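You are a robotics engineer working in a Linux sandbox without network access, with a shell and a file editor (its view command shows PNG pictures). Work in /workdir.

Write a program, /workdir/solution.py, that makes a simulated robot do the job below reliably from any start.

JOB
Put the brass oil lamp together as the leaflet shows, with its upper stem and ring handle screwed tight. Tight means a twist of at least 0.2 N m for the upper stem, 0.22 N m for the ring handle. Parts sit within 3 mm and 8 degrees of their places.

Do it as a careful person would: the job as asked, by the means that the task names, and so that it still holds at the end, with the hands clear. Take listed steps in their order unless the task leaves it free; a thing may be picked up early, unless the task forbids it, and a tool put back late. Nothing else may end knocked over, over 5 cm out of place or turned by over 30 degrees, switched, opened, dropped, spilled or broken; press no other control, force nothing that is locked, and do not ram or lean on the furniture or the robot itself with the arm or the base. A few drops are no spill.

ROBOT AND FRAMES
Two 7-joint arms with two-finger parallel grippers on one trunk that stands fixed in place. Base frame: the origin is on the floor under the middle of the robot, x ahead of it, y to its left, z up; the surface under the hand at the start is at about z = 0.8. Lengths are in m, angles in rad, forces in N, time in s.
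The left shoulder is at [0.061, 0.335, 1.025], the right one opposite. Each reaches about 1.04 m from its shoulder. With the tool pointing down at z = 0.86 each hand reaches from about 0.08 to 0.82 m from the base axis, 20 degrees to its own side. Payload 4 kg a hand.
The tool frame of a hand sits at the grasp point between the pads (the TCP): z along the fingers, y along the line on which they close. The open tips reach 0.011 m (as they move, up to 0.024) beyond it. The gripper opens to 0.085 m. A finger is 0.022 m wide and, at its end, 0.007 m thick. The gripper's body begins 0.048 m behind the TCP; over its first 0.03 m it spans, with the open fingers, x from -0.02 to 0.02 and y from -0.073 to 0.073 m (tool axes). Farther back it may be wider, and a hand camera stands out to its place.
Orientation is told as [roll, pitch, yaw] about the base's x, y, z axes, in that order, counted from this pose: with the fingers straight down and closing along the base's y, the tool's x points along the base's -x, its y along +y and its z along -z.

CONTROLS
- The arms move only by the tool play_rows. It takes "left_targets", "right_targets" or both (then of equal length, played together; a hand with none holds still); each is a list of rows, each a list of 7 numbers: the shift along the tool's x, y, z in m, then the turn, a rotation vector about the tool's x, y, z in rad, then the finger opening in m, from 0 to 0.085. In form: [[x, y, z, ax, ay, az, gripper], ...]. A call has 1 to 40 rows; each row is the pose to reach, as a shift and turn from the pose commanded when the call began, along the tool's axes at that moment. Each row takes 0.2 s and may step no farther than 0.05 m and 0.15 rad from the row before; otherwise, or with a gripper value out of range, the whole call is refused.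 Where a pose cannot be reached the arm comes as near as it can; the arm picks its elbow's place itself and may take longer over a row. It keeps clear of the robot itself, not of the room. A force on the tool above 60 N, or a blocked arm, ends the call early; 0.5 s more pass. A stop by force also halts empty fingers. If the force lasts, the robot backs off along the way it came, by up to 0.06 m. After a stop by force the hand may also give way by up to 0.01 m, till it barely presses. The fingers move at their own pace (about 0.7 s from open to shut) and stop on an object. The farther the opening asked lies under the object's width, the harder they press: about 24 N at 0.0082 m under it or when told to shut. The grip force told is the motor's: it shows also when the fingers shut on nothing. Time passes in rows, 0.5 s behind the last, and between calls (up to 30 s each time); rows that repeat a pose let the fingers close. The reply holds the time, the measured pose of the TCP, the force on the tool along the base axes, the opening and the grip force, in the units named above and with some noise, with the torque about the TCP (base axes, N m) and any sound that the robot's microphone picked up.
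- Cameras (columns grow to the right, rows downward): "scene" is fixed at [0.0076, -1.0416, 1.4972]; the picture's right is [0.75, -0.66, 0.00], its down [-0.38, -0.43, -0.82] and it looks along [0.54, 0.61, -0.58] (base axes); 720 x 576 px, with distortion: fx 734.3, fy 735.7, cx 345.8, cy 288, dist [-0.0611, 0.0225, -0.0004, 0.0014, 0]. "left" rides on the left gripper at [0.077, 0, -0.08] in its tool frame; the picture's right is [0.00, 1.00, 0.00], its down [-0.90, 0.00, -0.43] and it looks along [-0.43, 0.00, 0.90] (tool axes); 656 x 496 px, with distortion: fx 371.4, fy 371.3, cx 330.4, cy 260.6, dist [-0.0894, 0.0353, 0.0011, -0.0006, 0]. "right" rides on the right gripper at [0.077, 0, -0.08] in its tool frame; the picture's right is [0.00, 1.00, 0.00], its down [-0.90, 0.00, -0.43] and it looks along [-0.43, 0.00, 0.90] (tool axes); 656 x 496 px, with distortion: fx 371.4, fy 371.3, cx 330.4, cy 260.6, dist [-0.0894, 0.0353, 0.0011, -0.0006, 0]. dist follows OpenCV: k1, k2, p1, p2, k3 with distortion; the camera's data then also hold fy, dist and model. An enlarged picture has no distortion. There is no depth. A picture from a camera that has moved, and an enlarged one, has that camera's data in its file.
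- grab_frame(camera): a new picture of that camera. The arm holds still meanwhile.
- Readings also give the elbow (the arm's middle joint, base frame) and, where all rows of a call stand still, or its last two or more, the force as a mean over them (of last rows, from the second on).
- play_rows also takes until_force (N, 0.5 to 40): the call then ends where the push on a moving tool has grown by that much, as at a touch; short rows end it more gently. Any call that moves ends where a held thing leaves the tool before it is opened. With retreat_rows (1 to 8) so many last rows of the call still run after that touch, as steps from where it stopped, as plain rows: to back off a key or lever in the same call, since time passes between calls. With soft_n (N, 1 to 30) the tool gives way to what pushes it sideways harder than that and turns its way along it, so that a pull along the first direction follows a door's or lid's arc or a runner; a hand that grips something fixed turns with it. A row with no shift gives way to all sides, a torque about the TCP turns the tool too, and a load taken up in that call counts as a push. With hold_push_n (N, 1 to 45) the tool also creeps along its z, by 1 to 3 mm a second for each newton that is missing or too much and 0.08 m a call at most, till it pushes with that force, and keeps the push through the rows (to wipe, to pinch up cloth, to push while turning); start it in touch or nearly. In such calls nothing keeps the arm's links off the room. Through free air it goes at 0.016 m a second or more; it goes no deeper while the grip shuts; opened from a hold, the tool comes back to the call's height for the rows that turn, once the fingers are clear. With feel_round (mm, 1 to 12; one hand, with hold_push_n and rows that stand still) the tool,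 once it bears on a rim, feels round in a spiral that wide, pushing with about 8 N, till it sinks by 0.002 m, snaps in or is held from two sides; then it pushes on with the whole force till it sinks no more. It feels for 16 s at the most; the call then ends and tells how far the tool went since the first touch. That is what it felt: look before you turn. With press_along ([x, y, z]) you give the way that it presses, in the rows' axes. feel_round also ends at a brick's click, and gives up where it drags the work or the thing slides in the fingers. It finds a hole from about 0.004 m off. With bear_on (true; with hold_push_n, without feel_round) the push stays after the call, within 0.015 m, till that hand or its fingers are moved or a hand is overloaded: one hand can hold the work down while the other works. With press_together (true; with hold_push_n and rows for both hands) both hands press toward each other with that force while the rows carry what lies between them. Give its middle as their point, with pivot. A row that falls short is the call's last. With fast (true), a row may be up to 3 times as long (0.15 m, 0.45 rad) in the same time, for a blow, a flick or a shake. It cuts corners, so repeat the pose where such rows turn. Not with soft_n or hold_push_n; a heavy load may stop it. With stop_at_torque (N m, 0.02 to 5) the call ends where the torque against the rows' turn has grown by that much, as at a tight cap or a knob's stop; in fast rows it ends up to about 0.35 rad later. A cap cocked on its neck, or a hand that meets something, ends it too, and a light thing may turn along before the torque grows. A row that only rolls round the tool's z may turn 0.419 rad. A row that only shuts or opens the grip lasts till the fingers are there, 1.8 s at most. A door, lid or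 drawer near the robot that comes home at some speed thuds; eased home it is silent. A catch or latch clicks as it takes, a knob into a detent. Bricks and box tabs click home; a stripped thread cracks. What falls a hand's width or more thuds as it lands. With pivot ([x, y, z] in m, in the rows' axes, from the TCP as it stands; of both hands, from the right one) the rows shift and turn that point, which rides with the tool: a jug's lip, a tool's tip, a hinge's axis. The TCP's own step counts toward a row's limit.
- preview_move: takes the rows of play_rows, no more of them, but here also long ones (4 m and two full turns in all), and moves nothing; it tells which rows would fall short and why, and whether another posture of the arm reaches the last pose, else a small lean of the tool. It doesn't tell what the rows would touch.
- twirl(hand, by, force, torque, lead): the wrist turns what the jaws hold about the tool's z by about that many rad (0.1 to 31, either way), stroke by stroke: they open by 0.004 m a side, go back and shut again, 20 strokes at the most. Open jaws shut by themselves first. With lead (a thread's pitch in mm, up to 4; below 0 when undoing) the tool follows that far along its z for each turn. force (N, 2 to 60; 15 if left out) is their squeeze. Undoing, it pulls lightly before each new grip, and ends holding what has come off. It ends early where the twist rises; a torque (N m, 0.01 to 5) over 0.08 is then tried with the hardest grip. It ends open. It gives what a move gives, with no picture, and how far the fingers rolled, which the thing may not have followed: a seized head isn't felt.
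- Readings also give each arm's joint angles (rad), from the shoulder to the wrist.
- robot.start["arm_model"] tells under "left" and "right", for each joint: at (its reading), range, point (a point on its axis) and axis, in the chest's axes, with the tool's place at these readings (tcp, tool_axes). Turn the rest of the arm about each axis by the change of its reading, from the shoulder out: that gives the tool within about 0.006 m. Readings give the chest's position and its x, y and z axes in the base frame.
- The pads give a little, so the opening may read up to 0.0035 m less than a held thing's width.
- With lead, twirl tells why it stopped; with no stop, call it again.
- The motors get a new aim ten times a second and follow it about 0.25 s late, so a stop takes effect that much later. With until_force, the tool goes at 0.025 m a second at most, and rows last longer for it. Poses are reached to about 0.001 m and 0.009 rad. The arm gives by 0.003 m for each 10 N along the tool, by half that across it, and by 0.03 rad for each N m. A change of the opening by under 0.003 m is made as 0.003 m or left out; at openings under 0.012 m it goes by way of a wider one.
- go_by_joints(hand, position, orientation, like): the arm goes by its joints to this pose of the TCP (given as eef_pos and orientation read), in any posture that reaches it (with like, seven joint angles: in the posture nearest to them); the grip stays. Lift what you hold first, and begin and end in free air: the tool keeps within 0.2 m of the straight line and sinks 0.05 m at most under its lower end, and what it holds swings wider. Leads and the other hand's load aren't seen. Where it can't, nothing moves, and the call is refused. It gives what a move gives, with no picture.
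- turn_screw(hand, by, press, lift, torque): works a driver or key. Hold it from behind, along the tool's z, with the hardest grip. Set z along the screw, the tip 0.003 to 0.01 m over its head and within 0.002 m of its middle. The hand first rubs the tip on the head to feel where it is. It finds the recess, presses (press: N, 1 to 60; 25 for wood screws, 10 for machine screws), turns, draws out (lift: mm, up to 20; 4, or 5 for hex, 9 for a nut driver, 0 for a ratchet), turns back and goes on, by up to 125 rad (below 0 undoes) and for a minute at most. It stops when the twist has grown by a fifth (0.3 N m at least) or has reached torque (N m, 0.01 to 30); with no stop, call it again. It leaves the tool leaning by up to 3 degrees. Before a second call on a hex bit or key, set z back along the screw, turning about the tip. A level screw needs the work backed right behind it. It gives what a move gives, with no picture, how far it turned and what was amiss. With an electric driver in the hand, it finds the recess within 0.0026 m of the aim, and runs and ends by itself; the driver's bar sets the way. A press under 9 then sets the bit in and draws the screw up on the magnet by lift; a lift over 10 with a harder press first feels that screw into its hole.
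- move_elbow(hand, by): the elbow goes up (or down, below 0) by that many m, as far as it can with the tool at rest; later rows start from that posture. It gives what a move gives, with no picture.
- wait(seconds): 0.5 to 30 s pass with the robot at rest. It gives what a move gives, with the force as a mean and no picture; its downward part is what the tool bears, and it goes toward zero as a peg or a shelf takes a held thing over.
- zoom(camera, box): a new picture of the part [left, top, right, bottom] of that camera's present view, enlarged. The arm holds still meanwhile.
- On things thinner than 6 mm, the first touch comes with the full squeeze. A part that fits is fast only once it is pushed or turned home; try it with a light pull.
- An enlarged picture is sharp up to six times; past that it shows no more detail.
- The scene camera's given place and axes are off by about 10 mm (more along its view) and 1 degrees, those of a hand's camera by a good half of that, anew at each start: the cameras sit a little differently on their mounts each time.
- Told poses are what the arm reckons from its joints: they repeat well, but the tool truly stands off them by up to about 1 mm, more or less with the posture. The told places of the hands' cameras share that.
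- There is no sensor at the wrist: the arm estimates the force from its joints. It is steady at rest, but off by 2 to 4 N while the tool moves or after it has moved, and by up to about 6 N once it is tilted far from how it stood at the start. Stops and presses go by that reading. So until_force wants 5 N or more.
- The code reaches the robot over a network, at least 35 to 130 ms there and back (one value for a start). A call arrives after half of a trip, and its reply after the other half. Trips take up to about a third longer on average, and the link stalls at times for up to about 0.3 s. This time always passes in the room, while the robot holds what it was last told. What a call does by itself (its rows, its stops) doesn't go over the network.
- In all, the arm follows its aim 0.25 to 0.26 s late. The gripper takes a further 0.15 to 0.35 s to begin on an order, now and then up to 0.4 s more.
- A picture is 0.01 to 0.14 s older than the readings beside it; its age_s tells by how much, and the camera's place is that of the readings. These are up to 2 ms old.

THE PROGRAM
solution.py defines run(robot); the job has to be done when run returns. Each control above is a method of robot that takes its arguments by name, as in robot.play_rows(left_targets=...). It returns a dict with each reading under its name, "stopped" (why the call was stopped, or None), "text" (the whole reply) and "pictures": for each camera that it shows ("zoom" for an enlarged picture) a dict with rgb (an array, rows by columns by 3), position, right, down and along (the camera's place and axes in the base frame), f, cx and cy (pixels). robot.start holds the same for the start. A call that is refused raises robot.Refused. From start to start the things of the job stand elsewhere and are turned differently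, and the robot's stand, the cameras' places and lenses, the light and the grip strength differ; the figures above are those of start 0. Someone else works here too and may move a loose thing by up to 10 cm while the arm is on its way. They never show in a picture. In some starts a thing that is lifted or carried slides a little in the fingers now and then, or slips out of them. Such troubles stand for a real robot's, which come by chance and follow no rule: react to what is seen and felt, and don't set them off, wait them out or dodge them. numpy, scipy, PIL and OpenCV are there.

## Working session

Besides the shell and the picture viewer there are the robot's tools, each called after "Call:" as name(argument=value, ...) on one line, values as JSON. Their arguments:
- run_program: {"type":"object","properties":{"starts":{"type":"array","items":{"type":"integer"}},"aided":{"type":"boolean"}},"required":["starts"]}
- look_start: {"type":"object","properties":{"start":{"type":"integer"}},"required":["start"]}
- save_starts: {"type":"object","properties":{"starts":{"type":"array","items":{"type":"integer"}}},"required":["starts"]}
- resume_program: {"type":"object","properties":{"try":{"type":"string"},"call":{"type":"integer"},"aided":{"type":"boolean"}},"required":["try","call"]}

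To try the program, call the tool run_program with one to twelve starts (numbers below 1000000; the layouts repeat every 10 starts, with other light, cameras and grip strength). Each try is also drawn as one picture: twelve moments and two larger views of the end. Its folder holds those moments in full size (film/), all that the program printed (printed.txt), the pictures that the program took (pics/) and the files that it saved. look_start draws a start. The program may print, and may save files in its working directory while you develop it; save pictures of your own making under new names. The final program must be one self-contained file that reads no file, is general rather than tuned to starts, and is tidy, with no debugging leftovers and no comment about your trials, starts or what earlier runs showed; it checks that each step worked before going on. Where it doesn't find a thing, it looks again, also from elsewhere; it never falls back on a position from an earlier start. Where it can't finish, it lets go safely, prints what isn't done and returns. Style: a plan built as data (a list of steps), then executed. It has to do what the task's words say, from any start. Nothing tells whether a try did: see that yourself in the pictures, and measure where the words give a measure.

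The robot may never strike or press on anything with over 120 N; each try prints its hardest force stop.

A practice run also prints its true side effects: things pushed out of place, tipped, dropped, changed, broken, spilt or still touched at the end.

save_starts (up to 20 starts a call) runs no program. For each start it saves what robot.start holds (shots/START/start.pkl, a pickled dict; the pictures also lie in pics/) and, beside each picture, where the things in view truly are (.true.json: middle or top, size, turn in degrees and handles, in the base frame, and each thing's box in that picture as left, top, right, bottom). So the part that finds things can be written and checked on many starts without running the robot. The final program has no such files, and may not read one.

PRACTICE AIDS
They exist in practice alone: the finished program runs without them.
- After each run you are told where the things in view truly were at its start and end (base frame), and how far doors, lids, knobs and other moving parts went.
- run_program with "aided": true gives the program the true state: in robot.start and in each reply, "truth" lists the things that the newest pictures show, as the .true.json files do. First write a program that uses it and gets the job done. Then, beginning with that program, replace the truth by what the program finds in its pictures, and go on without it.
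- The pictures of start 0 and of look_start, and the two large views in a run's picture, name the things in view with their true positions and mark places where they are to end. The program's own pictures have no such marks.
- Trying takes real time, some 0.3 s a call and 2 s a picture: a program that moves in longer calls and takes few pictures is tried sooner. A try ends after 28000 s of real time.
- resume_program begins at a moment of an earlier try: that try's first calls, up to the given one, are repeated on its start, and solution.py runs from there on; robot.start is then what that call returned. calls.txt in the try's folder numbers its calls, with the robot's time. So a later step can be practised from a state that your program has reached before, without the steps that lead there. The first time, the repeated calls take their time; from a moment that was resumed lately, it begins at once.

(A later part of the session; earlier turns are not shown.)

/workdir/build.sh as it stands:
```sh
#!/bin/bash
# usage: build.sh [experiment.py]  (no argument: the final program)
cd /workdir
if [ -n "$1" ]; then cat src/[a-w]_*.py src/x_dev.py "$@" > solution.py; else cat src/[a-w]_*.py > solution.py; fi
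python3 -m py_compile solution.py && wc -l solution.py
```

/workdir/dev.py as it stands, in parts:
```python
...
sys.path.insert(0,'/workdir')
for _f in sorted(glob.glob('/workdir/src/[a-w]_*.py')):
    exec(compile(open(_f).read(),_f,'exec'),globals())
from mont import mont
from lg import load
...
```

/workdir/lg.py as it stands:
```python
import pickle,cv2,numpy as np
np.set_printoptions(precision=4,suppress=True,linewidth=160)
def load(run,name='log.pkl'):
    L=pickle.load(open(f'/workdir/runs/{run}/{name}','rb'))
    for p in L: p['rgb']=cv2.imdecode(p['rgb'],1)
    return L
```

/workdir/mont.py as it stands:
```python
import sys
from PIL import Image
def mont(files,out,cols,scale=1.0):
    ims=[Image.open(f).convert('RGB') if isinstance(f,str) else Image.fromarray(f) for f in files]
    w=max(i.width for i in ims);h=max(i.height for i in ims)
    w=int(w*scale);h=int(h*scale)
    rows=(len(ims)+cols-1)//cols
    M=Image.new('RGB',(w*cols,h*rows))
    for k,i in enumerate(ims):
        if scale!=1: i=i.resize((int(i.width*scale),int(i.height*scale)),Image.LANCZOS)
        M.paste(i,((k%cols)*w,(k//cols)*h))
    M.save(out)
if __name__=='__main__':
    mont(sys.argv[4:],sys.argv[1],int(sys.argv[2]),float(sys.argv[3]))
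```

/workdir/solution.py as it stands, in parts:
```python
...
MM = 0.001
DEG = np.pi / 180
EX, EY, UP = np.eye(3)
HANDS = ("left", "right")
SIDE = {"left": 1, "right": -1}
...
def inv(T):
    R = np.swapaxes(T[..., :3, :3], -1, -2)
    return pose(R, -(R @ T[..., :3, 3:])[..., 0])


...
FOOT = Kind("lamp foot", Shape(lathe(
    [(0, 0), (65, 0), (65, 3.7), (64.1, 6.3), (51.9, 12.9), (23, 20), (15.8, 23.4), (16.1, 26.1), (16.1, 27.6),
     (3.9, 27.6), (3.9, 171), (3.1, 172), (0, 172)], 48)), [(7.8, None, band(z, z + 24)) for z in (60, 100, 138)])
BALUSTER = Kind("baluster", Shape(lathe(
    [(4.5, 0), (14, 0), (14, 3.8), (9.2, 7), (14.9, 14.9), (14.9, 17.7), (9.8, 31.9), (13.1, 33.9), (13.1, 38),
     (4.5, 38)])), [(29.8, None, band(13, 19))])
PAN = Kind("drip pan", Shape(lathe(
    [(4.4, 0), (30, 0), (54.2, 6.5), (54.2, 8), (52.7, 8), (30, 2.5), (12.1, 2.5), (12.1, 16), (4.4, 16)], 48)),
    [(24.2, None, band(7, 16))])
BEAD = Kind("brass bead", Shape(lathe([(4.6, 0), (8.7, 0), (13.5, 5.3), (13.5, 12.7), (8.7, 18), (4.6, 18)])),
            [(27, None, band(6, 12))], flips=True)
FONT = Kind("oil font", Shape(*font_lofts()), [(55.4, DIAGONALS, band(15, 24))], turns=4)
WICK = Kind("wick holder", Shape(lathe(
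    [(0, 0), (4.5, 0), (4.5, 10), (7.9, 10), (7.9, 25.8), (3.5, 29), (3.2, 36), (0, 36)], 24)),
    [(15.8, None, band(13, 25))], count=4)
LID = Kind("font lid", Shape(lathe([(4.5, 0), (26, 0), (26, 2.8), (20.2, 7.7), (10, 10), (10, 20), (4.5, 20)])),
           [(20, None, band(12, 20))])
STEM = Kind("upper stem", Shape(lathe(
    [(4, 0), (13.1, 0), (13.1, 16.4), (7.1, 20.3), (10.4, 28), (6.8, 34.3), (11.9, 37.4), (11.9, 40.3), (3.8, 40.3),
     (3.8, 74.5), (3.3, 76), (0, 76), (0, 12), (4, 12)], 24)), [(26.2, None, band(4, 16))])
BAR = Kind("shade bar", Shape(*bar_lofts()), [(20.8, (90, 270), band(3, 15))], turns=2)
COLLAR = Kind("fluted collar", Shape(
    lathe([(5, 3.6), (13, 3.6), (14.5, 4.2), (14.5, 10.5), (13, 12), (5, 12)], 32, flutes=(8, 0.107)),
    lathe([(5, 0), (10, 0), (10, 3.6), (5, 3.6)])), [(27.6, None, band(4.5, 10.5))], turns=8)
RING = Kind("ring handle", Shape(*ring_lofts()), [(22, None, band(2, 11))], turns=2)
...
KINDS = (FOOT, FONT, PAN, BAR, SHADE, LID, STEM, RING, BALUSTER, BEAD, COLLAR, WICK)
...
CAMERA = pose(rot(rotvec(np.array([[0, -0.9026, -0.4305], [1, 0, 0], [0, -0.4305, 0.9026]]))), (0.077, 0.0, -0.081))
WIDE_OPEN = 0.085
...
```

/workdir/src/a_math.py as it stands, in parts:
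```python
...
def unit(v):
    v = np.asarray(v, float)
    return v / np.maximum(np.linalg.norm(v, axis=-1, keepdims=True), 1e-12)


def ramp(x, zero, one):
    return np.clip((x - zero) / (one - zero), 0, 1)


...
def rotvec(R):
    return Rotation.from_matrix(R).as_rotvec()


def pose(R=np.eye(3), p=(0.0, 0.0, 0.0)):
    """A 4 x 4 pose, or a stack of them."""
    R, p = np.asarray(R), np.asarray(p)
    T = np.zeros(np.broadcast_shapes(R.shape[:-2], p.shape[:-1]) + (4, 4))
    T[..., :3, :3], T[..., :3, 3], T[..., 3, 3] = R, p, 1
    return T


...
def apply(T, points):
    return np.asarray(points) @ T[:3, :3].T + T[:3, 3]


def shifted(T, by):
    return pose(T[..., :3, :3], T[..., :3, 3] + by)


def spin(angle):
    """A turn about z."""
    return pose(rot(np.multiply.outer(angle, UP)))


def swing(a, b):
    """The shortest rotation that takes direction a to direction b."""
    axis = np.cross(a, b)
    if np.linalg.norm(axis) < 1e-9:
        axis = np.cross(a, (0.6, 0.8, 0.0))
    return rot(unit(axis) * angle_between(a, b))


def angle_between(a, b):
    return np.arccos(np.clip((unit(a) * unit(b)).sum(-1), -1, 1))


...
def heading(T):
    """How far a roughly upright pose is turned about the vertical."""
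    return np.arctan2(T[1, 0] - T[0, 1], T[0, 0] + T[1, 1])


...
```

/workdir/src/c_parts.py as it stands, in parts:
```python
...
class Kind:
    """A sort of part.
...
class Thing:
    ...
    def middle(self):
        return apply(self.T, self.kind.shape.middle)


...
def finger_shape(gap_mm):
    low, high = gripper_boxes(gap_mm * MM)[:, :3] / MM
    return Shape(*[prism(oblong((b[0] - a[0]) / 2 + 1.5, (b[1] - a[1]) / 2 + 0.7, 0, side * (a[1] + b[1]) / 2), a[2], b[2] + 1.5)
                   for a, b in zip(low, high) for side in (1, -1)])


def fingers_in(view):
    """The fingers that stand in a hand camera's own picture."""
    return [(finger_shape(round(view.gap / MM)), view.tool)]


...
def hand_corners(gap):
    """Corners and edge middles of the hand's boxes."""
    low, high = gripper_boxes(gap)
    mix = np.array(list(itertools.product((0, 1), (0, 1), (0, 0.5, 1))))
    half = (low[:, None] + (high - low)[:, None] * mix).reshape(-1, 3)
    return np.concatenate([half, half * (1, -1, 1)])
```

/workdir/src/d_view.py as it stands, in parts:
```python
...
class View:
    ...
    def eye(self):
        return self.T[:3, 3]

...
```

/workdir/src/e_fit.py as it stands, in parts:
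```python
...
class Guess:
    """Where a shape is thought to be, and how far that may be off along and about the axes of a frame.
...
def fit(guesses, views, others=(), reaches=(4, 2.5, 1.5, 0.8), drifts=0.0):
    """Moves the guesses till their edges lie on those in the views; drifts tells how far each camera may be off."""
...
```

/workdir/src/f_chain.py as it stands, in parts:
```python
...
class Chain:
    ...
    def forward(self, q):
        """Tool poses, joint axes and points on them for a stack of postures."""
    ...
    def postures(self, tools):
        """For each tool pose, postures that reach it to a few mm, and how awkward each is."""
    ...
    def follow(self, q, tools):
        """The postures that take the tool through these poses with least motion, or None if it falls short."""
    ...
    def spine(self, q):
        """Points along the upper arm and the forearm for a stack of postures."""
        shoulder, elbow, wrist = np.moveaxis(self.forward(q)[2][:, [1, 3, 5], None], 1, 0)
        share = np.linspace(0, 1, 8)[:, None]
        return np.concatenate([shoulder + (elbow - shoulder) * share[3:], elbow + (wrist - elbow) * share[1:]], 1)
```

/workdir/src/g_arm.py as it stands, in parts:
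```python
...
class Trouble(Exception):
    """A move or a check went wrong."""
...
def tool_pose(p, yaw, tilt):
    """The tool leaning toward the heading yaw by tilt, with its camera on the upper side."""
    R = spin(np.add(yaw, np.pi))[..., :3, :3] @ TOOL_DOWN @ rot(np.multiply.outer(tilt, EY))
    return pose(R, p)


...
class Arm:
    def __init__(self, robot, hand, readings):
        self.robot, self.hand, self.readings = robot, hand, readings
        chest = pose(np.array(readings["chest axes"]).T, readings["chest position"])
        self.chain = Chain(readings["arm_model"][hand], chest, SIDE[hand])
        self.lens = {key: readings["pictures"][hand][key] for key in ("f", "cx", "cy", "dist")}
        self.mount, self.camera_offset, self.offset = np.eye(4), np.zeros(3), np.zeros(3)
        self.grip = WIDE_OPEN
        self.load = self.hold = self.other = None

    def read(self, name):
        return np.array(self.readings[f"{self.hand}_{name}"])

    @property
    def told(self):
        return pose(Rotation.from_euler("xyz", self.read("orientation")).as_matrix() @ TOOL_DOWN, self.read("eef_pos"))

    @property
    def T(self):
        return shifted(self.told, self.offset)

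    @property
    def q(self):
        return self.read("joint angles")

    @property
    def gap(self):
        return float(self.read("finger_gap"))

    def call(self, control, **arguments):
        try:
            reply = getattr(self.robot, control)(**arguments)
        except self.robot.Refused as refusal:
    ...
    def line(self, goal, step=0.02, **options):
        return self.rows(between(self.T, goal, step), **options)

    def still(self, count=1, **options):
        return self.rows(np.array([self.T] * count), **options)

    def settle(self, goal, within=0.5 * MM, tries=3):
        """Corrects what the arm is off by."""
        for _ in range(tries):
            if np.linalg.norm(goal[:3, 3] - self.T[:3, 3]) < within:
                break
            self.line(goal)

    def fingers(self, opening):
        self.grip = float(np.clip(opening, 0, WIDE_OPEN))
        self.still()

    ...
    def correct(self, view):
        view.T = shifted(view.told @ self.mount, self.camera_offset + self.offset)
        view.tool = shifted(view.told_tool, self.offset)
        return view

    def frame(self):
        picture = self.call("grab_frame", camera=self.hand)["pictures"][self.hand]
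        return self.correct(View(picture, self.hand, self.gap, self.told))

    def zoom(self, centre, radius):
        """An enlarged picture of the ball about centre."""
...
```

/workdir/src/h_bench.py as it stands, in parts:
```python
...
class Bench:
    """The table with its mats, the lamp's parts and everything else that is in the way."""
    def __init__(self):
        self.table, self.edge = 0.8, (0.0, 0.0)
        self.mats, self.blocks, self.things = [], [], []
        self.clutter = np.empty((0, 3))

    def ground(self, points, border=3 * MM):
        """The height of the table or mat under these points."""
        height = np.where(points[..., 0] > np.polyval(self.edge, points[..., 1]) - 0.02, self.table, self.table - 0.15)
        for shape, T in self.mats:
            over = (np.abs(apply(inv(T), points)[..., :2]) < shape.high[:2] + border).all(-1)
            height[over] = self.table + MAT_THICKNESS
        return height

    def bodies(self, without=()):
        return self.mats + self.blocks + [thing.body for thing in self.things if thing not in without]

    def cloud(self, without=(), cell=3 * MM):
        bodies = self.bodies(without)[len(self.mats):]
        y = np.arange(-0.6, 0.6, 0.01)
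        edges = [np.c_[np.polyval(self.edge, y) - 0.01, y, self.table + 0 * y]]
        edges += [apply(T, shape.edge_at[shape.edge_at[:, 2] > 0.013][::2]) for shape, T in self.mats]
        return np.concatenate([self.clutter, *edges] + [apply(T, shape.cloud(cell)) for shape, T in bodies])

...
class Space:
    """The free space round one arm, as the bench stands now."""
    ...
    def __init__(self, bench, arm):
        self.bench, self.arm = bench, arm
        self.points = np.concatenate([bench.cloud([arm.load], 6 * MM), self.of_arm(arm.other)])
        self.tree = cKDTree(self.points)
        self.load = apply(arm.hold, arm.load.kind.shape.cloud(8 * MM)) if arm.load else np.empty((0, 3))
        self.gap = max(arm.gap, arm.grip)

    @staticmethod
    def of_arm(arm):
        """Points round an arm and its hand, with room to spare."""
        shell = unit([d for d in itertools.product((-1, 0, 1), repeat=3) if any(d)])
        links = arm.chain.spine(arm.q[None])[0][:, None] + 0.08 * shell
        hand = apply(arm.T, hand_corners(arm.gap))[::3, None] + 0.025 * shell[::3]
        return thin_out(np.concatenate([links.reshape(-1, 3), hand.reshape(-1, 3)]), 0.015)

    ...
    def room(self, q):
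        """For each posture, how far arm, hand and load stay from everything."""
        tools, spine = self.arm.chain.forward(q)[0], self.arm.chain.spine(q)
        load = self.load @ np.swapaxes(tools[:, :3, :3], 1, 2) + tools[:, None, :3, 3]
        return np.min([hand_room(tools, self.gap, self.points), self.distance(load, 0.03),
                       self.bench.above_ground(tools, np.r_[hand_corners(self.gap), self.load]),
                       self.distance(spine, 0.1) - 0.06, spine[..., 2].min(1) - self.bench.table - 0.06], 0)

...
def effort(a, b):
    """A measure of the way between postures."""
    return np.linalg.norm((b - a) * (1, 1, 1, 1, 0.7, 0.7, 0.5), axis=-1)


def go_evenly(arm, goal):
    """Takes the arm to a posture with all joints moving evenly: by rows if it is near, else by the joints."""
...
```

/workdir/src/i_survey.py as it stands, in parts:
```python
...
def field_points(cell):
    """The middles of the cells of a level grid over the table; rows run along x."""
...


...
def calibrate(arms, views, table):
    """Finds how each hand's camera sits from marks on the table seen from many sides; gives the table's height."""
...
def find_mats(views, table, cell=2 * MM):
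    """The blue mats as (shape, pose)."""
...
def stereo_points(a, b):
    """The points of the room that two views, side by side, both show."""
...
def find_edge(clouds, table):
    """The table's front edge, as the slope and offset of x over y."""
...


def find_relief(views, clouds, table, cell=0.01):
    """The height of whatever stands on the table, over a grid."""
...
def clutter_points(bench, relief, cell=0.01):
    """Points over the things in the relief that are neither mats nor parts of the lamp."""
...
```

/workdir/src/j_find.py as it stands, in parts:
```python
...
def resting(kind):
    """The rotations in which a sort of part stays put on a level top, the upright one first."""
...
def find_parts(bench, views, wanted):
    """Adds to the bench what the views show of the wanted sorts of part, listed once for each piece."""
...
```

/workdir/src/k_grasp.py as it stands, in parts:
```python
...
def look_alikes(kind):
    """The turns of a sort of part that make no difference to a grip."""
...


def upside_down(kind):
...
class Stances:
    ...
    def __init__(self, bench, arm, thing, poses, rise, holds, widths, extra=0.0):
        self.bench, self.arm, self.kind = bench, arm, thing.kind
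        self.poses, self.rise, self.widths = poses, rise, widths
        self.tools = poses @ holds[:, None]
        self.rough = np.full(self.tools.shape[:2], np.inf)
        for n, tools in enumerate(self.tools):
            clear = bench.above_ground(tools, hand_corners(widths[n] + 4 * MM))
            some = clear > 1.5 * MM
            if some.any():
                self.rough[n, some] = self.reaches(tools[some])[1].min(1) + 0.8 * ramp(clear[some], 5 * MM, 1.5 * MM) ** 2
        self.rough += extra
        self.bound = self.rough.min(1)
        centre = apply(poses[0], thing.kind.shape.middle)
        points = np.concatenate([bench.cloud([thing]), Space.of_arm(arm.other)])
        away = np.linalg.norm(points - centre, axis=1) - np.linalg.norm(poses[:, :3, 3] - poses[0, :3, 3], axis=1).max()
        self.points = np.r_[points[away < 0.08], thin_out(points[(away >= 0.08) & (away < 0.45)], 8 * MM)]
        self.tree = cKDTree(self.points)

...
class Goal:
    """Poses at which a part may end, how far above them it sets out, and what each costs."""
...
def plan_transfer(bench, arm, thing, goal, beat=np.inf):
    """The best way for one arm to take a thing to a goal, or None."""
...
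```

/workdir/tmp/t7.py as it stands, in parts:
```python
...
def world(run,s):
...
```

```bash
cd /workdir && python3 - <<'E'
s=open('src/h_bench.py').read()
s=s.replace("self.of_arm(arm.other)])","self.of_arm(arm.other, arm.other.q)])")
s=s.replace("def of_arm(arm):","def of_arm(arm, q):")
s=s.replace("links = arm.chain.spine(arm.q[None])[0]","links = arm.chain.spine(q[None])[0]")
s=s.replace("hand = apply(arm.T, hand_corners(arm.gap))","hand = apply(arm.chain.forward(q[None])[0][0], hand_corners(WIDE_OPEN))")
open('src/h_bench.py','w').write(s)
s=open('src/k_grasp.py').read()
s=s.replace("Space.of_arm(arm.other)","Space.of_arm(arm.other, arm.other.rest)")
open('src/k_grasp.py','w').write(s)
s=open('src/g_arm.py').read()
s=s.replace("self.load = self.hold = self.other = None","self.load = self.hold = self.other = self.rest = None")
open('src/g_arm.py','w').write(s)
E
cat > src/l_moves.py <<'E'


# ---------------------------------------------------------------- getting about and choosing where to look from

OUTLOOKS = tool_pose((0, 0, 0), *np.reshape(np.meshgrid(np.arange(16) * np.pi / 8,
                                                       np.array([-45, -25, 0, 25, 45, 65, 85]) * DEG), (2, -1)))


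def travel(bench, arm, q):
    """Takes an arm round everything to a posture."""
    route = Space(bench, arm).route(arm.q, q)
    if route is None:
        raise Trouble("there is no free way for the arm")
    for node in route[1:]:
        go_evenly(arm, node)


def make_way(bench, arm):
    if effort(arm.q, arm.rest) > 0.25:
        travel(bench, arm, arm.rest)


def posture_for(arm, tool):
    """An easy posture near the present one that reaches a pose, or None."""
    (q,), (costs,) = arm.chain.postures(tool[None])
    best = np.argmin(costs + 0.15 * effort(q, arm.q))
    path = arm.chain.follow(q[best], [tool]) if np.isfinite(costs[best]) else None
    return None if path is None else path[-1]


def vantages(bench, arm, centre, radius, distances, worth, without=(), haste=0.35):
    """Free postures in which an arm's camera sees the ball about centre, the best first.

    worth gives a cost for each direction from there to the camera.
    """
    cameras = OUTLOOKS @ CAMERA
    towards, points = -cameras[:, :3, 2], bench.cloud([*without, arm.load], 6 * MM) - centre
    along = points @ towards.T
    in_the_way = (along > 0) & (along < max(distances)) & ((points ** 2).sum(1)[:, None] - along ** 2 < (0.8 * radius) ** 2)
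    cost = worth(towards) + 3 * np.minimum(in_the_way.sum(0) * (3 * MM / radius) ** 2, 1)
    tools = np.concatenate([shifted(OUTLOOKS, centre + distance * towards - cameras[:, :3, 3]) for distance in distances])
    q, strain = arm.chain.postures(tools)
    total = strain + haste * effort(q, arm.q) + np.concatenate([cost + 0.3 * n for n in range(len(distances))])[:, None]
    space = Space(bench, arm)
    for k in np.argsort(total.min(1))[:min(40, np.isfinite(total.min(1)).sum())]:
        path = arm.chain.follow(q[k, total[k].argmin()], tools[k:k + 1])
        if path is not None and space.room(path)[0] > Space.MARGIN:
            yield path[0]


def look_from(bench, arm, postures):
    """Goes to the first of these postures to which there is a free way."""
    space = Space(bench, arm)
    for q in itertools.islice(postures, 5):
        route = space.route(arm.q, q)
        if route:
            for node in route[1:]:
                go_evenly(arm, node)
            return
    raise Trouble("there is no free place to look from")


def choose_rest(bench, arm, spot):
    """Has an arm wait from now on at its own side, where its camera watches the lamp at this spot."""
    wanted = unit((-0.3, SIDE[arm.hand], 0.55))
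    places = vantages(bench, arm, spot + 0.18 * UP, 0.03, (0.38, 0.42), lambda towards: 4 * angle_between(towards, wanted),
                      [bench.foot], haste=0.0)
    arm.rest = next(places, arm.rest)
E
cat > src/m_look.py <<'E'


# ---------------------------------------------------------------- the survey, and close looks at single parts

SURVEY = ((0.52, 0.42, 0, 35), (0.69, 0.40, -25, 30), (0.70, 0.22, 0, 30), (0.61, 0.03, -25, 27),
          (0.50, 0.02, 45, 35), (0.55, 0.20, 80, 15), (0.45, 0.20, 0, 55), (0.56, 0.30, -70, 20))
SURVEY_HEIGHT, PARKED = 0.33, (0.40, 0.45, 0.36)


def survey_poses(bench, arm):
    side = SIDE[arm.hand]
    return [tool_pose((x, y * side, bench.table + SURVEY_HEIGHT), yaw * side * DEG, tilt * DEG) for x, y, yaw, tilt in SURVEY]


def survey(bench, arms):
    """Pictures the table in pairs from many sides, sets the cameras by that and maps what stands there."""
    for arm in arms.values():
        parked = tool_pose(np.multiply(PARKED, (1, SIDE[arm.hand], 1)) + bench.table * UP, 0, 25 * DEG)
        arm.line(shifted(arm.T, (parked - arm.T)[:3, 3] * (0, 0, 1)), 0.04)
        arm.rest = posture_for(arm, parked)
    firsts, seconds = [], []
    for arm in arms.values():
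        make_way(bench, arm.other)
        for tool in survey_poses(bench, arm):
            q = posture_for(arm, tool)
            if q is not None:
                go_evenly(arm, q)
                firsts.append(keep(arm.frame(), "survey"))
                arm.line(arm.T @ pose(p=0.04 * SIDE[arm.hand] * EY), 0.04)
                seconds.append(keep(arm.frame(), "survey"))
    bench.table = calibrate(arms, firsts, bench.table)
    clouds = [stereo_points(a, arms[b.hand].correct(b)) for a, b in zip(firsts, seconds)]
    bench.mats, bench.edge = find_mats(firsts, bench.table), find_edge(clouds, bench.table)
    find_parts(bench, firsts, [kind for kind in KINDS for _ in range(kind.count)])
    bench.clutter = clutter_points(bench, find_relief(firsts, clouds, bench.table))


def close_up(arm, thing):
    return keep(arm.zoom(thing.middle, 1.1 * thing.kind.shape.radius + 8 * MM), "close", kind=thing.kind.name, T=thing.T)


def inspect(bench, arm, thing, count=2):
    """Takes close pictures of a thing from different sides."""
    views = []

    def worth(towards):
        cost = 2 * np.abs(towards[:, 2] - 0.72)
        for view in views:
            cost += 3 * ramp(angle_between(towards, view.eye - thing.middle), 65 * DEG, 15 * DEG)
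        return cost

    make_way(bench, arm.other)
    for _ in range(count):
        look_from(bench, arm, vantages(bench, arm, thing.middle, thing.kind.shape.radius, (0.22, 0.28, 0.34), worth, [thing]))
        views.append(close_up(arm, thing))
    return views


def grounded(bench, kind, R, middle):
    """The pose in which a part so turned rests on the table or mat with its middle over a point."""
    T = pose(R, middle - R @ kind.shape.middle)
    low = apply(T, kind.shape.vertices)
    return shifted(T, UP * (bench.ground(low, 0.0) - low[:, 2]).max())


def identify(bench, thing, views):
    """Sets a loose thing's pose by close pictures; tells how well they bear it out."""
    kind, others = thing.kind, bench.bodies([thing])
    turned = thing.T @ upside_down(kind)
    starts = [(thing.T, LOOSE), (turned, LOOSE)]
    starts += [(grounded(bench, kind, swing(T[:3, 2], way) @ T[:3, :3], thing.middle), LEVEL)
               for T, way in ((thing.T, UP), (turned, -UP)) if not kind.turns or way[2] * T[2, 2] > 0.8]
    rated = []
    for T, slack in starts:
        guess = Guess(kind.shape, T, slack)
        fit([guess], views, others, (4, 2.5, 1.5, 0.8, 0.6), 0.7 * MM)
        rated.append((guess.support + 0.04 * (slack is LEVEL), guess))
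    note("identify", kind.name, [(round(s, 2), round(np.degrees(np.arccos(g.T[2, 2])))) for s, g in rated])
    score, guess = max(rated, key=lambda pair: pair[0])
    thing.T = guess.T
    return score
E
cat > src/n_handle.py <<'E'


# ---------------------------------------------------------------- taking and putting down

IN_HAND = (2.5 * MM, 0.4 * MM, 2.5 * MM, 0.015, 0.1, 0.015)
STANDING = (2 * MM, 2 * MM, 1 * MM, 0.003, 0.003, 0.05)


def creep(arm, goal, pace, force):
    """Goes straight to a pose by so much a row; tells whether a touch stopped it."""
    return bool(arm.line(goal, pace, until_force=force))


def pick(bench, transfer, thing, views):
    arm, stance = transfer.arm, transfer.pick
    make_way(bench, arm.other)
    arm.fingers(stance.opening)
    travel(bench, arm, stance.q_back)
    arm.line(stance.back)
    guess = Guess(thing.kind.shape, thing.T, (3 * MM, 3 * MM, 1 * MM, 0.02, 0.02, 0.05))
    fit([guess], [close_up(arm, thing), *views], bench.bodies([thing]), (3, 2, 1.2, 0.7), [0.0] + [1 * MM] * len(views))
    change = guess.T @ inv(thing.T)
    note("pick", thing.kind.name, arm.hand, (guess.borne / guess.shown).round(2), (apply(change, thing.middle) - thing.middle) / MM,
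         rotvec(change[:3, :3]) / DEG)
    thing.T, tool = guess.T, change @ stance.tool
    arm.line(change @ stance.back)
    if creep(arm, tool, 5 * MM, 12):
        raise Trouble(f"the fingers met something on the way to the {thing.kind.name}")
    arm.settle(tool)
    arm.fingers(0)
    note("gripped", arm.gap / MM, transfer.width / MM, (arm.T - tool)[:3, 3] / MM)
    if not -4.5 * MM < arm.gap - transfer.width < 2.5 * MM:
        raise Trouble(f"the fingers missed the {thing.kind.name}")
    arm.load, arm.hold = thing, inv(stance.tool) @ stance.part
    arm.line(shifted(arm.T, (stance.above - stance.tool)[:3, 3]), 0.008)


def let_go(arm, stance):
    """Opens the fingers and draws the hand away as it was planned."""
    arm.load = None
    arm.fingers(stance.opening)
    arm.line(shifted(arm.T, (stance.back - stance.tool)[:3, 3]), 0.012)


def set_down(bench, arm, stance):
    """Lowers the held thing till the table bears it, and lets go."""
    tool = stance.part @ inv(arm.hold)
    arm.line(shifted(tool, 5 * MM * UP), 0.008)
    touched = creep(arm, shifted(tool, -4 * MM * UP), 1 * MM, 6)
    note("set down", touched, (arm.T - tool)[:3, 3] / MM)
    let_go(arm, stance)


def showing_pose(bench, arm, tool, mouth):
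    """The nearest free pose beside this one at which the held thing does not hide mouth from the hand's camera."""
    own = np.r_[apply(arm.hold, arm.load.kind.shape.cloud(3 * MM)), finger_shape(round(arm.gap / MM)).cloud(3 * MM)]
    ways = spin(np.arange(12) * np.pi / 6)[:, :3, 0]
    tools = shifted(tool, np.concatenate([[np.zeros(3)], *(ways * r for r in np.arange(0.01, 0.09, 0.006))]))
    space = Space(bench, arm)
    for T in tools:
        local = apply(inv(T), mouth) - CAMERA[:3, 3]
        if angle_between(own - CAMERA[:3, 3], local).min() * np.linalg.norm(local) > 11 * MM:
            path = arm.chain.follow(arm.q, [T])
            if path is not None and space.room(path)[0] > 5 * MM:
                return T
    return tool


def sight(bench, arm, host, mouth):
    """Measures with both cameras how the held thing sits in the fingers and where the lamp stands."""
    thing = arm.load
    points = np.r_[apply(thing.T, thing.kind.shape.vertices), mouth + 0.012 * np.r_[np.eye(3), -np.eye(3)]]
    centre = (points.min(0) + points.max(0)) / 2
    radius = np.linalg.norm(points - centre, axis=1).max()
    views = [keep(eye.zoom(centre, radius), "sight", kind=thing.kind.name, T=thing.T, tool=arm.T, host=host.kind.name, H=host.T,
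                  others=[(t.kind.name, t.T) for t in bench.things if t not in (thing, host)]) for eye in (arm, arm.other)]
    held, lamp = Guess(*thing.body, IN_HAND, arm.T), Guess(*host.body, STANDING)
    fit([held, lamp], views, [*bench.bodies([thing, host]), *fingers_in(views[0])], (4, 2.5, 1.5, 0.8, 0.5), (0.0, 1.5 * MM))
    D = inv(arm.T) @ held.T @ inv(thing.T) @ arm.T
    note("sight", thing.kind.name, (held.borne / held.shown).round(2), D[:3, 3] / MM, rotvec(D[:3, :3]) / DEG,
         "lamp", (lamp.borne / lamp.shown).round(2), (lamp.T - host.T)[:3, 3] / MM, heading(lamp.T @ inv(host.T)) / DEG)
    arm.hold, thing.T = inv(arm.T) @ held.T, held.T
    bench.move_lamp(host, lamp.T)
E
cat >> src/h_bench.py <<'E'
E
python3 - <<'E'
s=open('/workdir/src/h_bench.py').read()
s=s.replace('''    def ground(self, points, border''','''    @property
    def foot(self):
        return next(thing for thing in self.things if thing.kind is FOOT)

    def move_lamp(self, part, T):
        """Notes where a mounted part stands; the others shift with it."""
        for thing in self.things:
            if thing.mounted and thing is not part:
                thing.T = shifted(thing.T, (T - part.T)[:3, 3])
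        part.T = T

    def ground(self, points, border''')
open('/workdir/src/h_bench.py','w').write(s)
E
cat > src/x_dev.py <<'E'


# ================================================================ development only
import pickle, time, os, sys, glob
np.set_printoptions(precision=2, suppress=True, linewidth=200)
def keep(view, tag, **more):
    d = {k: v for k, v in view.__dict__.items() if k not in ("layers", "brass")}
    d["rgb"] = cv2.imencode(".png", view.rgb)[1]
    with open("views.pkl", "ab") as f:
        pickle.dump((tag, d, dict(more, call=Recorder.count)), f)
    return view
def _fmt(w):
    if isinstance(w, (float, np.floating)): return "%.2f" % w
    if isinstance(w, (list, tuple)): return "(" + " ".join(map(_fmt, w)) + ")"
    return str(w)
def note(*words):
    with open("log.txt", "a") as f:
        print("#", Recorder.count, "cpu%.0f" % time.process_time(), *map(_fmt, words), file=f)
class Recorder:
    count = 0
    def __init__(self, robot):
        self.robot, self.Refused, self.start = robot, robot.Refused, robot.start
    def __getattr__(self, control):
        def call(**a):
            hand = a.get("hand") or a.get("camera") or ("left" if "left_targets" in a else "right")
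            rows = a.get(hand + "_targets")
            opts = {k: (np.round(v, 3).tolist() if not isinstance(v, str) else v) for k, v in a.items() if "targets" not in k and k not in ("hand", "camera", "like", "orientation")}
            what = f"{control} {hand[0]} " + (f"n{len(rows)} {np.array(rows[-1]) * (1000, 1000, 1000, 57.3, 57.3, 57.3, 1000)} " if rows else "") + str(opts or "")
            try:
                r = getattr(self.robot, control)(**a)
            except self.robot.Refused as e:
                print("R", what, "REFUSED", e, file=open("log.txt", "a")); raise
            Recorder.count += 1
            with open("log.txt", "a") as f:
                if hand + "_eef_pos" in r:
                    g = lambda n: np.array(r[f"{hand}_{n}"])
                    print(Recorder.count, "t%.0f" % r["time"], what, "->", g("eef_pos") * 1000, "F", g("force").round(1), "M", g("moment"), "gap %.1f/%.0f" % (g("finger_gap") * 1000, g("finger_force")), r["stopped"] or "", file=f)
                    known = ("time:", "left_", "right_", "chest", "truth")
                    rest = [l for l in r["text"].split("\n") if l.strip() and not l.startswith(known)]
                    if rest: print("    TEXT", " | ".join(rest)[:600], file=f)
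                else:
                    print(Recorder.count, what, file=f)
            return r
        return call
class _P(pickle.Pickler):
    def persistent_id(self, o):
        if isinstance(o, Kind): return ("kind", o.name)
        if isinstance(o, Recorder): return ("robot",)
        if isinstance(o, type) and o.__module__ == Kind.__module__: return ("class", o.__name__)
    def reducer_override(self, o):
        if type(o).__module__ == Kind.__module__ and not isinstance(o, type) and not callable(o):
            return (object.__new__, (type(o),), {k: v for k, v in o.__dict__.items() if k not in ("layers", "brass", "pictures")})
        return NotImplemented
def checkpoint(name, state):
    note("CHECKPOINT", name)
    with open(f"state_{Recorder.count:04d}_{name}.pkl", "wb") as f:
        _P(f).dump(state)
def restore(path, robot):
    class U(pickle.Unpickler):
        def persistent_load(self, p):
            return robot if p[0] == "robot" else globals()[p[1]] if p[0] == "class" else next(k for k in KINDS if k.name == p[1])
    Recorder.count = int(os.path.basename(path).split("_")[1])
    return U(open(path, "rb")).load()
E
python3 - <<'E'
s=open('/workdir/dev.py').read()
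s=s.replace("for _f in sorted(glob.glob('/workdir/src/[a-w]_*.py')):","for _f in sorted(glob.glob('/workdir/src/[a-x]_*.py')):")
s=s.replace("from mont import mont","def keep(v,*a,**k): return v\nVERBOSE=True\ndef note(*w):\n    if VERBOSE: print(*map(_fmt,w))\nfrom mont import mont")
open('/workdir/dev.py','w').write(s)
E
cat > tmp/t8.py <<'E'
from tmp.t7 import *
b,arms=world('009_start0',0)
for h,a in arms.items():
    a.rest=a.q
for h,a in arms.items():
    print([posture_for(a,T) is not None and float(a.chain.strain(posture_for(a,T)).round(2)) for T in survey_poses(b,a)])
    t=time.time();choose_rest(b,a,np.array([.54,0,.8]));T=a.chain.forward(a.rest[None])[0][0];print(a.rest,T[:3,3],T[:3,2],(T@CAMERA)[:3,3],time.time()-t)
    t=time.time();print(Space(b,a).route(a.q,a.rest),time.time()-t)
import dev
os.chdir('tmp');checkpoint('x',(b,{h:a for h,a in arms.items() if setattr(a,'robot',None) is None}));print(os.path.getsize('state_0000_x.pkl'));b2,a2=restore('state_0000_x.pkl',None);print(b2.foot.T,a2['left'].other.hand)
E
python3 -m tmp.t8
```

```text
[0.01, 0.02, 0.0, 0.01, 0.3, 0.57, 0.54, 0.11]
[-0.3226  0.0665  0.0016  1.9031 -0.8397  1.2456 -1.3259] [0.4457 0.2277 1.104 ] [ 0.2706 -0.6533 -0.7071] [0.4029 0.3309 1.1069] 0.058985233306884766
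[array([ 0.0947, -0.3059,  0.463 ,  1.832 , -0.0233,  1.1766,  0.3818]), array([-0.3226,  0.0665,  0.0016,  1.9031, -0.8397,  1.2456, -1.3259])] 0.04006838798522949
[0.01, 0.02, 0.0, 0.01, 0.3, 0.57, 0.54, 0.11]
[-0.3211  0.0672  0.0018  1.9025 -0.8401  1.2453 -1.3261] [ 0.4457 -0.2277  1.104 ] [ 0.2706  0.6533 -0.7071] [ 0.4029 -0.3309  1.1069] 0.020208120346069336
[array([ 0.0973, -0.3059,  0.4632,  1.8323, -0.0224,  1.1759,  0.3798]), array([-0.3211,  0.0672,  0.0018,  1.9025, -0.8401,  1.2453, -1.3261])] 0.03672289848327637
CHECKPOINT x
3631656
[[ 0.9992 -0.04    0.004   0.6502]
 [ 0.04    0.9992  0.0017 -0.06  ]
 [-0.0041 -0.0016  1.      0.7993]
 [ 0.      0.      0.      1.    ]] right
```

```bash
cd /workdir && cat > src/o_place.py <<'E'


# ---------------------------------------------------------------- room on the table

RING_TOP = 0.285


def lamp_spot(bench, arms):
    """A place for the foot on the bare table, near enough for a hand to come straight down on the lamp's top."""
    y, back = (g.ravel() for g in np.meshgrid(np.arange(-0.16, 0.161, 0.005), np.arange(0.075, 0.26, 0.005)))
    spots = np.c_[np.polyval(bench.edge, y) + back, y, np.full(len(y), bench.table)]
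    cost = np.min([arm.chain.postures(tool_pose(spots + RING_TOP * UP, 0, 0))[1].min(1) for arm in arms.values()], 0)
    cost += 0.6 * ramp(back, 0.11, 0.075) + 2 * np.abs(y - bench.foot.T[1, 3])
    cost[bench.ground(spots, FOOT.shape.high[0] + 5 * MM) > bench.table] = np.inf
    if len(bench.clutter):
        cost += 5 * ramp(cKDTree(bench.clutter[:, :2]).query(spots[:, :2])[0], 0.2, 0.08) ** 2
    for thing in bench.things:
        if thing is not bench.foot:
            away = reach_of(thing, spots)
            cost += 0.6 * (away < FOOT_ROOM) + 0.15 * ramp(away, FOOT_ROOM + 0.03, FOOT_ROOM)
    if np.isinf(cost.min()):
        raise Trouble("the table has no free place for the foot within reach")
    return spots[cost.argmin()]


FOOT_ROOM = 0.075


def reach_of(thing, spots):
    """How near a thing comes to each of these spots, seen from above."""
    return cKDTree(apply(thing.T, thing.kind.shape.cloud(3 * MM))[:, :2]).query(spots[..., :2])[0]


def free_spots(bench, thing, count=2):
    """Level places with room round them where a thing can be put for a while, the best first."""
    radius = thing.kind.shape.radius
    spots = np.dstack([field_points(0.015), np.zeros(field_points(0.015).shape[:2])]).reshape(-1, 3)
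    spots[:, 2] = bench.ground(spots, radius + 5 * MM)
    points = np.concatenate([bench.clutter] + [apply(T, shape.cloud(6 * MM)) for shape, T in bench.bodies([thing])[len(bench.mats):]])
    room = np.minimum(cKDTree(points[:, :2]).query(spots[:, :2])[0], np.linalg.norm((spots - bench.spot)[:, :2], axis=1) - 0.09) - radius
    inside = spots[:, 0] - np.polyval(bench.edge, spots[:, 1]) - radius
    cost = 3 * ramp(room, 0.07, 0.01) ** 2 + ramp(inside, 0.08, 0.02) + 3 * np.abs(spots[:, 0] - 0.58) + np.linalg.norm(spots - thing.middle, axis=1)
    cost += 0.3 * (spots[:, 2] == bench.table)
    cost[(room < 0.01) | (inside < 0.02) | (np.abs(spots[:, 1]) > 0.4) | (spots[:, 2] != bench.ground(spots, -radius - 5 * MM))] = np.inf
    found = []
    while len(found) < count and np.isfinite(cost.min()):
        found.append(spots[cost.argmin()])
        cost[np.linalg.norm(spots - found[-1], axis=1) < 0.1] = np.inf
    return found


def resting_poses(bench, kind, spot):
    """The poses in which a sort of part can rest at a spot, the upright ones first."""
    poses = []
    for R in resting(kind):
        T = grounded(bench, kind, R, spot)
        poses.append(pose(p=spot) @ spin(np.arange(24) * np.pi / 12) @ pose(p=-spot) @ T)
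    return np.concatenate(poses)
E
cat > src/p_steps.py <<'E'


# ---------------------------------------------------------------- the steps

def best_transfer(bench, arms, thing, goal):
    best = None
    for arm in sorted(arms.values(), key=lambda arm: -SIDE[arm.hand] * thing.middle[1]):
        best = plan_transfer(bench, arm, thing, goal, best.cost - 0.3 if best else np.inf) or best
    return best


def look_at(bench, arms, thing):
    arm = arms["left" if thing.middle[1] > bench.spot[1] else "right"]
    views = inspect(bench, arm, thing)
    identify(bench, thing, views)
    return views


def describe(transfer):
    def one(st):
        z = st.tool[:3, 2]
        return 'tilt %.0f az %.0f camz %.2f open %.0f c %.2f' % (np.degrees(np.arccos(-z[2])), np.degrees(np.arctan2(z[1], z[0])), st.tool[2, 0], st.opening * 1000, st.cost)
    return transfer and '%s %.2f w%.0f | %s | %s' % (transfer.arm.hand, transfer.cost, transfer.width * 1000, one(transfer.pick), one(transfer.place))


def fetch(bench, arms, thing, goal):
    """Takes a thing and brings it above its goal."""
    views = look_at(bench, arms, thing)
    transfer = best_transfer(bench, arms, thing, goal)
    note("plan", thing.kind.name, describe(transfer))
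    if not transfer:
        raise Trouble(f"there is no way to take the {thing.kind.name}")
    pick(bench, transfer, thing, views)
    travel(bench, transfer.arm, transfer.place.q_above)
    transfer.arm.line(transfer.place.above)
    return transfer


def set_aside(bench, arms, thing):
    poses = resting_poses(bench, thing.kind, free_spots(bench, thing)[0])
    transfer = fetch(bench, arms, thing, Goal(poses, 0.03, 0.5 * (poses[:, 2, 2] < 0.99)))
    set_down(bench, transfer.arm, transfer.place)


def stand_foot(bench, arms):
    foot = bench.foot
    bench.spot = lamp_spot(bench, arms)
    note("spot", bench.spot / MM, foot.T[:3, 3] / MM, bench.edge)
    for arm in arms.values():
        choose_rest(bench, arm, bench.spot)
    for thing in bench.things:
        if thing is not foot and reach_of(thing, bench.spot) < FOOT_ROOM:
            set_aside(bench, arms, thing)
    transfer = fetch(bench, arms, foot, Goal(shifted(spin(np.arange(24) * np.pi / 12), bench.spot), 0.035))
    set_down(bench, transfer.arm, transfer.place)
    foot.mounted = True


def mount(bench, arms, kind, host_kind, seat, depth):
    thing = next(thing for thing in bench.things if thing.kind is kind and not thing.mounted)
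    host = next(thing for thing in bench.things if thing.kind is host_kind)
    seat = np.array(seat) * MM
    depth *= MM
    yaws = look_alikes(kind)[:24] if kind is not FONT else spin(np.arange(24) * np.pi / 12)
    if kind is BAR:
        font = next(thing for thing in bench.things if thing.kind is FONT)
        yaws = spin(heading(font.T) - heading(host.T) + np.arange(4) * np.pi / 2)
    if kind in (COLLAR, RING):
        yaws = spin(np.arange(24) * np.pi / 12)
    transfer = fetch(bench, arms, thing, Goal(host.T @ pose(p=seat) @ yaws, depth + 12 * MM))
    arm, local = transfer.arm, inv(host.T) @ transfer.place.part
    sight(bench, arm, host, apply(host.T, seat + depth * UP))
    arm.line(showing_pose(bench, arm, arm.T, apply(host.T, seat + depth * UP)))
    sight(bench, arm, host, apply(host.T, seat + depth * UP))
    part = host.T @ local
    part[:3, :3] = swing(part[:3, 2], UP) @ part[:3, :3]
    tool = part @ inv(arm.hold)
    over = shifted(tool, (depth + 4 * MM) * UP)
    arm.line(shifted(over, 8 * MM * UP), 0.01)
    arm.line(over, 2 * MM)
    arm.settle(over, 0.4 * MM)
    entry = min(depth, 8 * MM)
    blocked = creep(arm, shifted(tool, (depth - entry) * UP), 1 * MM, 6)
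    note("entry", blocked, (arm.T - tool)[:3, 3] / MM - (0, 0, depth / MM))
    keep(arm.other.zoom(thing.middle, 0.04), "watch")
    if blocked and (arm.T - tool)[2, 3] > depth - 3 * MM:
        arm.still(2, hold_push_n=10, feel_round=4, press_along=(-arm.T[2, :3]).tolist())
        note("felt", (arm.T - tool)[:3, 3] / MM - (0, 0, depth / MM))
        tool = shifted(tool, (arm.T - tool)[:3, 3] * (1, 1, 0))
    if (arm.T - tool)[2, 3] > 8 * MM:
        blocked = creep(arm, shifted(tool, 5 * MM * UP), 3 * MM, 10)
        note("slide", blocked, (arm.T - tool)[:3, 3] / MM)
    blocked = creep(arm, shifted(tool, -5 * MM * UP), 1 * MM, 7)
    note("seat", blocked, (arm.T - tool)[:3, 3] / MM)
    keep(arm.other.zoom(thing.middle, 0.04), "watch")
    thing.mounted = True
    if kind in (STEM, RING):
        return transfer
    let_go(arm, transfer.place)
    thing.T = part
    for eye in (arm, arm.other):
        keep(eye.zoom(thing.middle, kind.shape.radius + 0.015), "placed", kind=kind.name, T=thing.T, others=[(t.kind.name, t.T) for t in bench.things if t is not thing])
E
cat > tmp/e3.py <<'E'
def run(robot):
    robot = Recorder(robot)
    readings = dict(robot.start)
    arms = {h: Arm(robot, h, readings) for h in HANDS}
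    readings.pop("pictures")
    arms["left"].other, arms["right"].other = arms["right"], arms["left"]
    bench = Bench()
    survey(bench, arms)
    note([(t.kind.name, t.middle / MM, np.degrees(np.arccos(t.T[2, 2]))) for t in bench.things])
    checkpoint("survey", (bench, arms))
    stand_foot(bench, arms)
    checkpoint("foot", (bench, arms))
    for kind, host, seat, depth in ((BALUSTER, FOOT, (0, 0, 28), 144), (PAN, FOOT, (0, 0, 66), 106), (BEAD, FOOT, (0, 0, 82), 90), (FONT, FOOT, (0, 0, 100), 72),
                                    (WICK, FONT, (58, 0, 30), 10), (WICK, FONT, (-58, 0, 30), 10), (WICK, FONT, (0, 58, 30), 10), (WICK, FONT, (0, -58, 30), 10), (LID, FOOT, (0, 0, 140), 32)):
        mount(bench, arms, kind, host, seat, depth)
        checkpoint(kind.name.split()[-1], (bench, arms))
E
sed -i 's/        self.clutter = np.empty((0, 3))/        self.clutter, self.spot = np.empty((0, 3)), None/' src/h_bench.py
cat > tmp/t8.py <<'E'
from tmp.t7 import *
for s in (0,7,2):
  b,arms=world('009_start%d'%s,s)
  for h,a in arms.items(): a.rest=a.q
  t=time.time();b.spot=lamp_spot(b,arms);print(b.spot*1000,b.foot.T[:3,3]*1000,b.edge,time.time()-t)
  for h,a in arms.items(): choose_rest(b,a,b.spot)
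  for th in b.things:
    if th is not b.foot and reach_of(th,b.spot)<FOOT_ROOM:
        t=time.time();sp=free_spots(b,th);P=resting_poses(b,th.kind,sp[0]);print(th.kind.name,th.middle,sp,describe(best_transfer(b,arms,th,Goal(P,.03,.5*(P[:,2,2]<.99)))),time.time()-t)
  print(describe(best_transfer(b,arms,b.foot,Goal(shifted(spin(np.arange(24) * np.pi / 12), b.spot), 0.035))))
E
python3 -m tmp.t8; ./build.sh tmp/e3.py; python3 truths.py 3 4 5 | cut -c1-200
```

```text
[599.1352 -90.     800.6358] [650.1501 -59.9719 799.3446] (np.float64(0.0004485994577407837), np.float64(0.4491755962371826)) 0.09662628173828125
font lid [ 0.5367 -0.095   0.8107] [array([0.57  , 0.365 , 0.8006]), array([0.555 , 0.095 , 0.8146])] left 1.11 w20 | tilt 10 az -60 camz 0.17 open 38 c 0.15 | tilt 10 az 15 camz 0.17 open 38 c 0.16 0.454693078994751
right 0.33 w8 | tilt 30 az 47 camz 0.50 open 26 c 0.13 | tilt 30 az 30 camz 0.50 open 26 c 0.13
[608.6594 -40.     800.4518] [649.6897 -16.9397 799.8757] (np.float64(0.0010176002979278562), np.float64(0.4987001121044159)) 0.0760033130645752
right 0.33 w8 | tilt 30 az 44 camz 0.50 open 26 c 0.13 | tilt 30 az 45 camz 0.50 open 26 c 0.13
[610.9858 -45.     800.4732] [709.7355 -28.7574 800.1587] (np.float64(0.0032573938369750977), np.float64(0.49613240361213684)) 0.07098913192749023
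shade bar [ 0.6027 -0.0448  0.8076] [array([1.05  , 0.155 , 0.8005]), array([ 1.05  , -0.4   ,  0.8005])] None 0.4882638454437256
right 0.34 w8 | tilt 30 az 46 camz 0.50 open 26 c 0.13 | tilt 30 az 45 camz 0.50 open 26 c 0.13
1913 solution.py
START 3 [0.435, 0.1478, 1.1049] [0.4492, -0.3047, 1.0583] [0.0, -0.0002, 1.0248] [-0.0863 -1.0055  1.3766]
   baluster       [0.516, 0.234, 0.833] yaw -18.0 tilt 0 [0.814, 0.852]
   brass bead     [0.535, 0.135, 0.823] yaw -90.0 tilt 0 [0.814, 0.832]
   drip pan       [0.669, 0.339, 0.822] yaw 178.0 tilt 0 [0.814, 0.83]
   fluted collar  [0.621, -0.394, 0.806] yaw 36.0 tilt 180 [0.8, 0.812]
   font lid       [0.525, -0.146, 0.824] yaw -67.0 tilt 0 [0.814, 0.834]
   lamp foot      [0.674, -0.021, 0.886] yaw -91.0 tilt 0 [0.8, 0.972]
   lamp shade     [0.7, -0.245, 0.85] yaw 0.0 tilt 0 [0.814, 0.887]
   lamp shade     [0.7, -0.17, 0.85] yaw 0.0 tilt 0 [0.814, 0.887]
   oil font       [0.666, 0.174, 0.834] yaw 91.0 tilt 0 [0.814, 0.854]
   ring handle    [0.559, -0.344, 0.821] yaw 13.0 tilt 103 [0.803, 0.84]
   shade bar      [0.615, -0.2, 0.822] yaw -90.0 tilt 0 [0.814, 0.83]
   upper stem     [0.736, -0.348, 0.828] yaw -33.0 tilt 65 [0.8, 0.856]
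   wick holder    [0.482, 0.176, 0.818] yaw 76.0 tilt 0 [0.8, 0.836]
   wick holder    [0.52, 0.32, 0.822] yaw -90.0 tilt 0 [0.804, 0.84]
   wick holder    [0.539, 0.081, 0.818] yaw -64.0 tilt 0 [0.8, 0.836]
   wick holder    [0.55, 0.359, 0.818] yaw 25.0 tilt 0 [0.8, 0.836]
START 4 [0.4317, 0.1587, 1.0759] [0.4682, -0.2762, 1.0565] [-0.0, -0.0, 1.0248] [ 0.1056 -1.121   1.3459]
   baluster       [0.544, 0.227, 0.833] yaw -55.0 tilt 0 [0.814, 0.852]
   brass bead     [0.554, 0.136, 0.823] yaw -3.0 tilt 0 [0.814, 0.832]
   drip pan       [0.725, 0.24, 0.822] yaw -90.0 tilt 0 [0.814, 0.83]
   fluted collar  [0.578, -0.378, 0.82] yaw -52.0 tilt 0 [0.814, 0.826]
   font lid       [0.585, -0.205, 0.824] yaw -90.0 tilt 0 [0.814, 0.834]
   lamp foot      [0.699, -0.064, 0.886] yaw -92.0 tilt 0 [0.8, 0.972]
   lamp shade     [0.75, -0.295, 0.85] yaw 0.0 tilt 0 [0.814, 0.887]
   lamp shade     [0.75, -0.22, 0.85] yaw 0.0 tilt 0 [0.814, 0.887]
   oil font       [0.71, 0.11, 0.834] yaw -45.0 tilt 0 [0.814, 0.854]
   ring handle    [0.639, -0.388, 0.822] yaw -136.0 tilt 101 [0.805, 0.839]
   shade bar      [0.659, -0.288, 0.822] yaw -178.0 tilt 0 [0.814, 0.83]
   upper stem     [0.785, -0.186, 0.826] yaw -169.0 tilt 92 [0.808, 0.844]
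   wick holder    [0.564, 0.31, 0.818] yaw -158.0 tilt 0 [0.8, 0.836]
   wick holder    [0.57, 0.27, 0.822] yaw -90.0 tilt 0 [0.804, 0.84]
   wick holder    [0.62, 0.22, 0.822] yaw -90.0 tilt 0 [0.804, 0.84]
   wick holder    [0.62, 0.27, 0.822] yaw -90.0 tilt 0 [0.804, 0.84]
START 5 [0.4708, 0.2712, 1.0914] [0.4371, -0.1417, 1.0806] [-0.0002, 0.0, 1.0247] [ 0.0149 -0.8964  1.4861]
   baluster       [0.497, 0.307, 0.833] yaw -112.0 tilt 0 [0.814, 0.852]
   brass bead     [0.493, 0.247, 0.823] yaw 118.0 tilt 0 [0.814, 0.832]
   drip pan       [0.675, 0.39, 0.822] yaw -90.0 tilt 0 [0.814, 0.83]
   fluted collar  [0.562, -0.04, 0.82] yaw -2.0 tilt 0 [0.814, 0.826]
   font lid       [0.652, -0.049, 0.824] yaw -100.0 tilt 0 [0.814, 0.834]
   lamp foot      [0.645, 0.08, 0.886] yaw -89.0 tilt 0 [0.8, 0.972]
   lamp shade     [0.7, -0.145, 0.85] yaw 0.0 tilt 0 [0.814, 0.887]
   lamp shade     [0.7, -0.07, 0.85] yaw 0.0 tilt 0 [0.814, 0.887]
   oil font       [0.66, 0.26, 0.834] yaw -45.0 tilt 0 [0.814, 0.854]
   ring handle    [0.545, -0.21, 0.842] yaw -90.0 tilt 0 [0.814, 0.869]
   shade bar      [0.6, -0.169, 0.822] yaw 81.0 tilt 0 [0.814, 0.83]
   upper stem     [0.501, -0.211, 0.826] yaw -66.0 tilt 93 [0.807, 0.844]
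   wick holder    [0.503, 0.46, 0.818] yaw -167.0 tilt 0 [0.8, 0.836]
   wick holder    [0.52, 0.37, 0.822] yaw -90.0 tilt 0 [0.804, 0.84]
   wick holder    [0.52, 0.42, 0.822] yaw -90.0 tilt 0 [0.804, 0.84]
   wick holder    [0.57, 0.37, 0.822] yaw -90.0 tilt 0 [0.804, 0.84]
```

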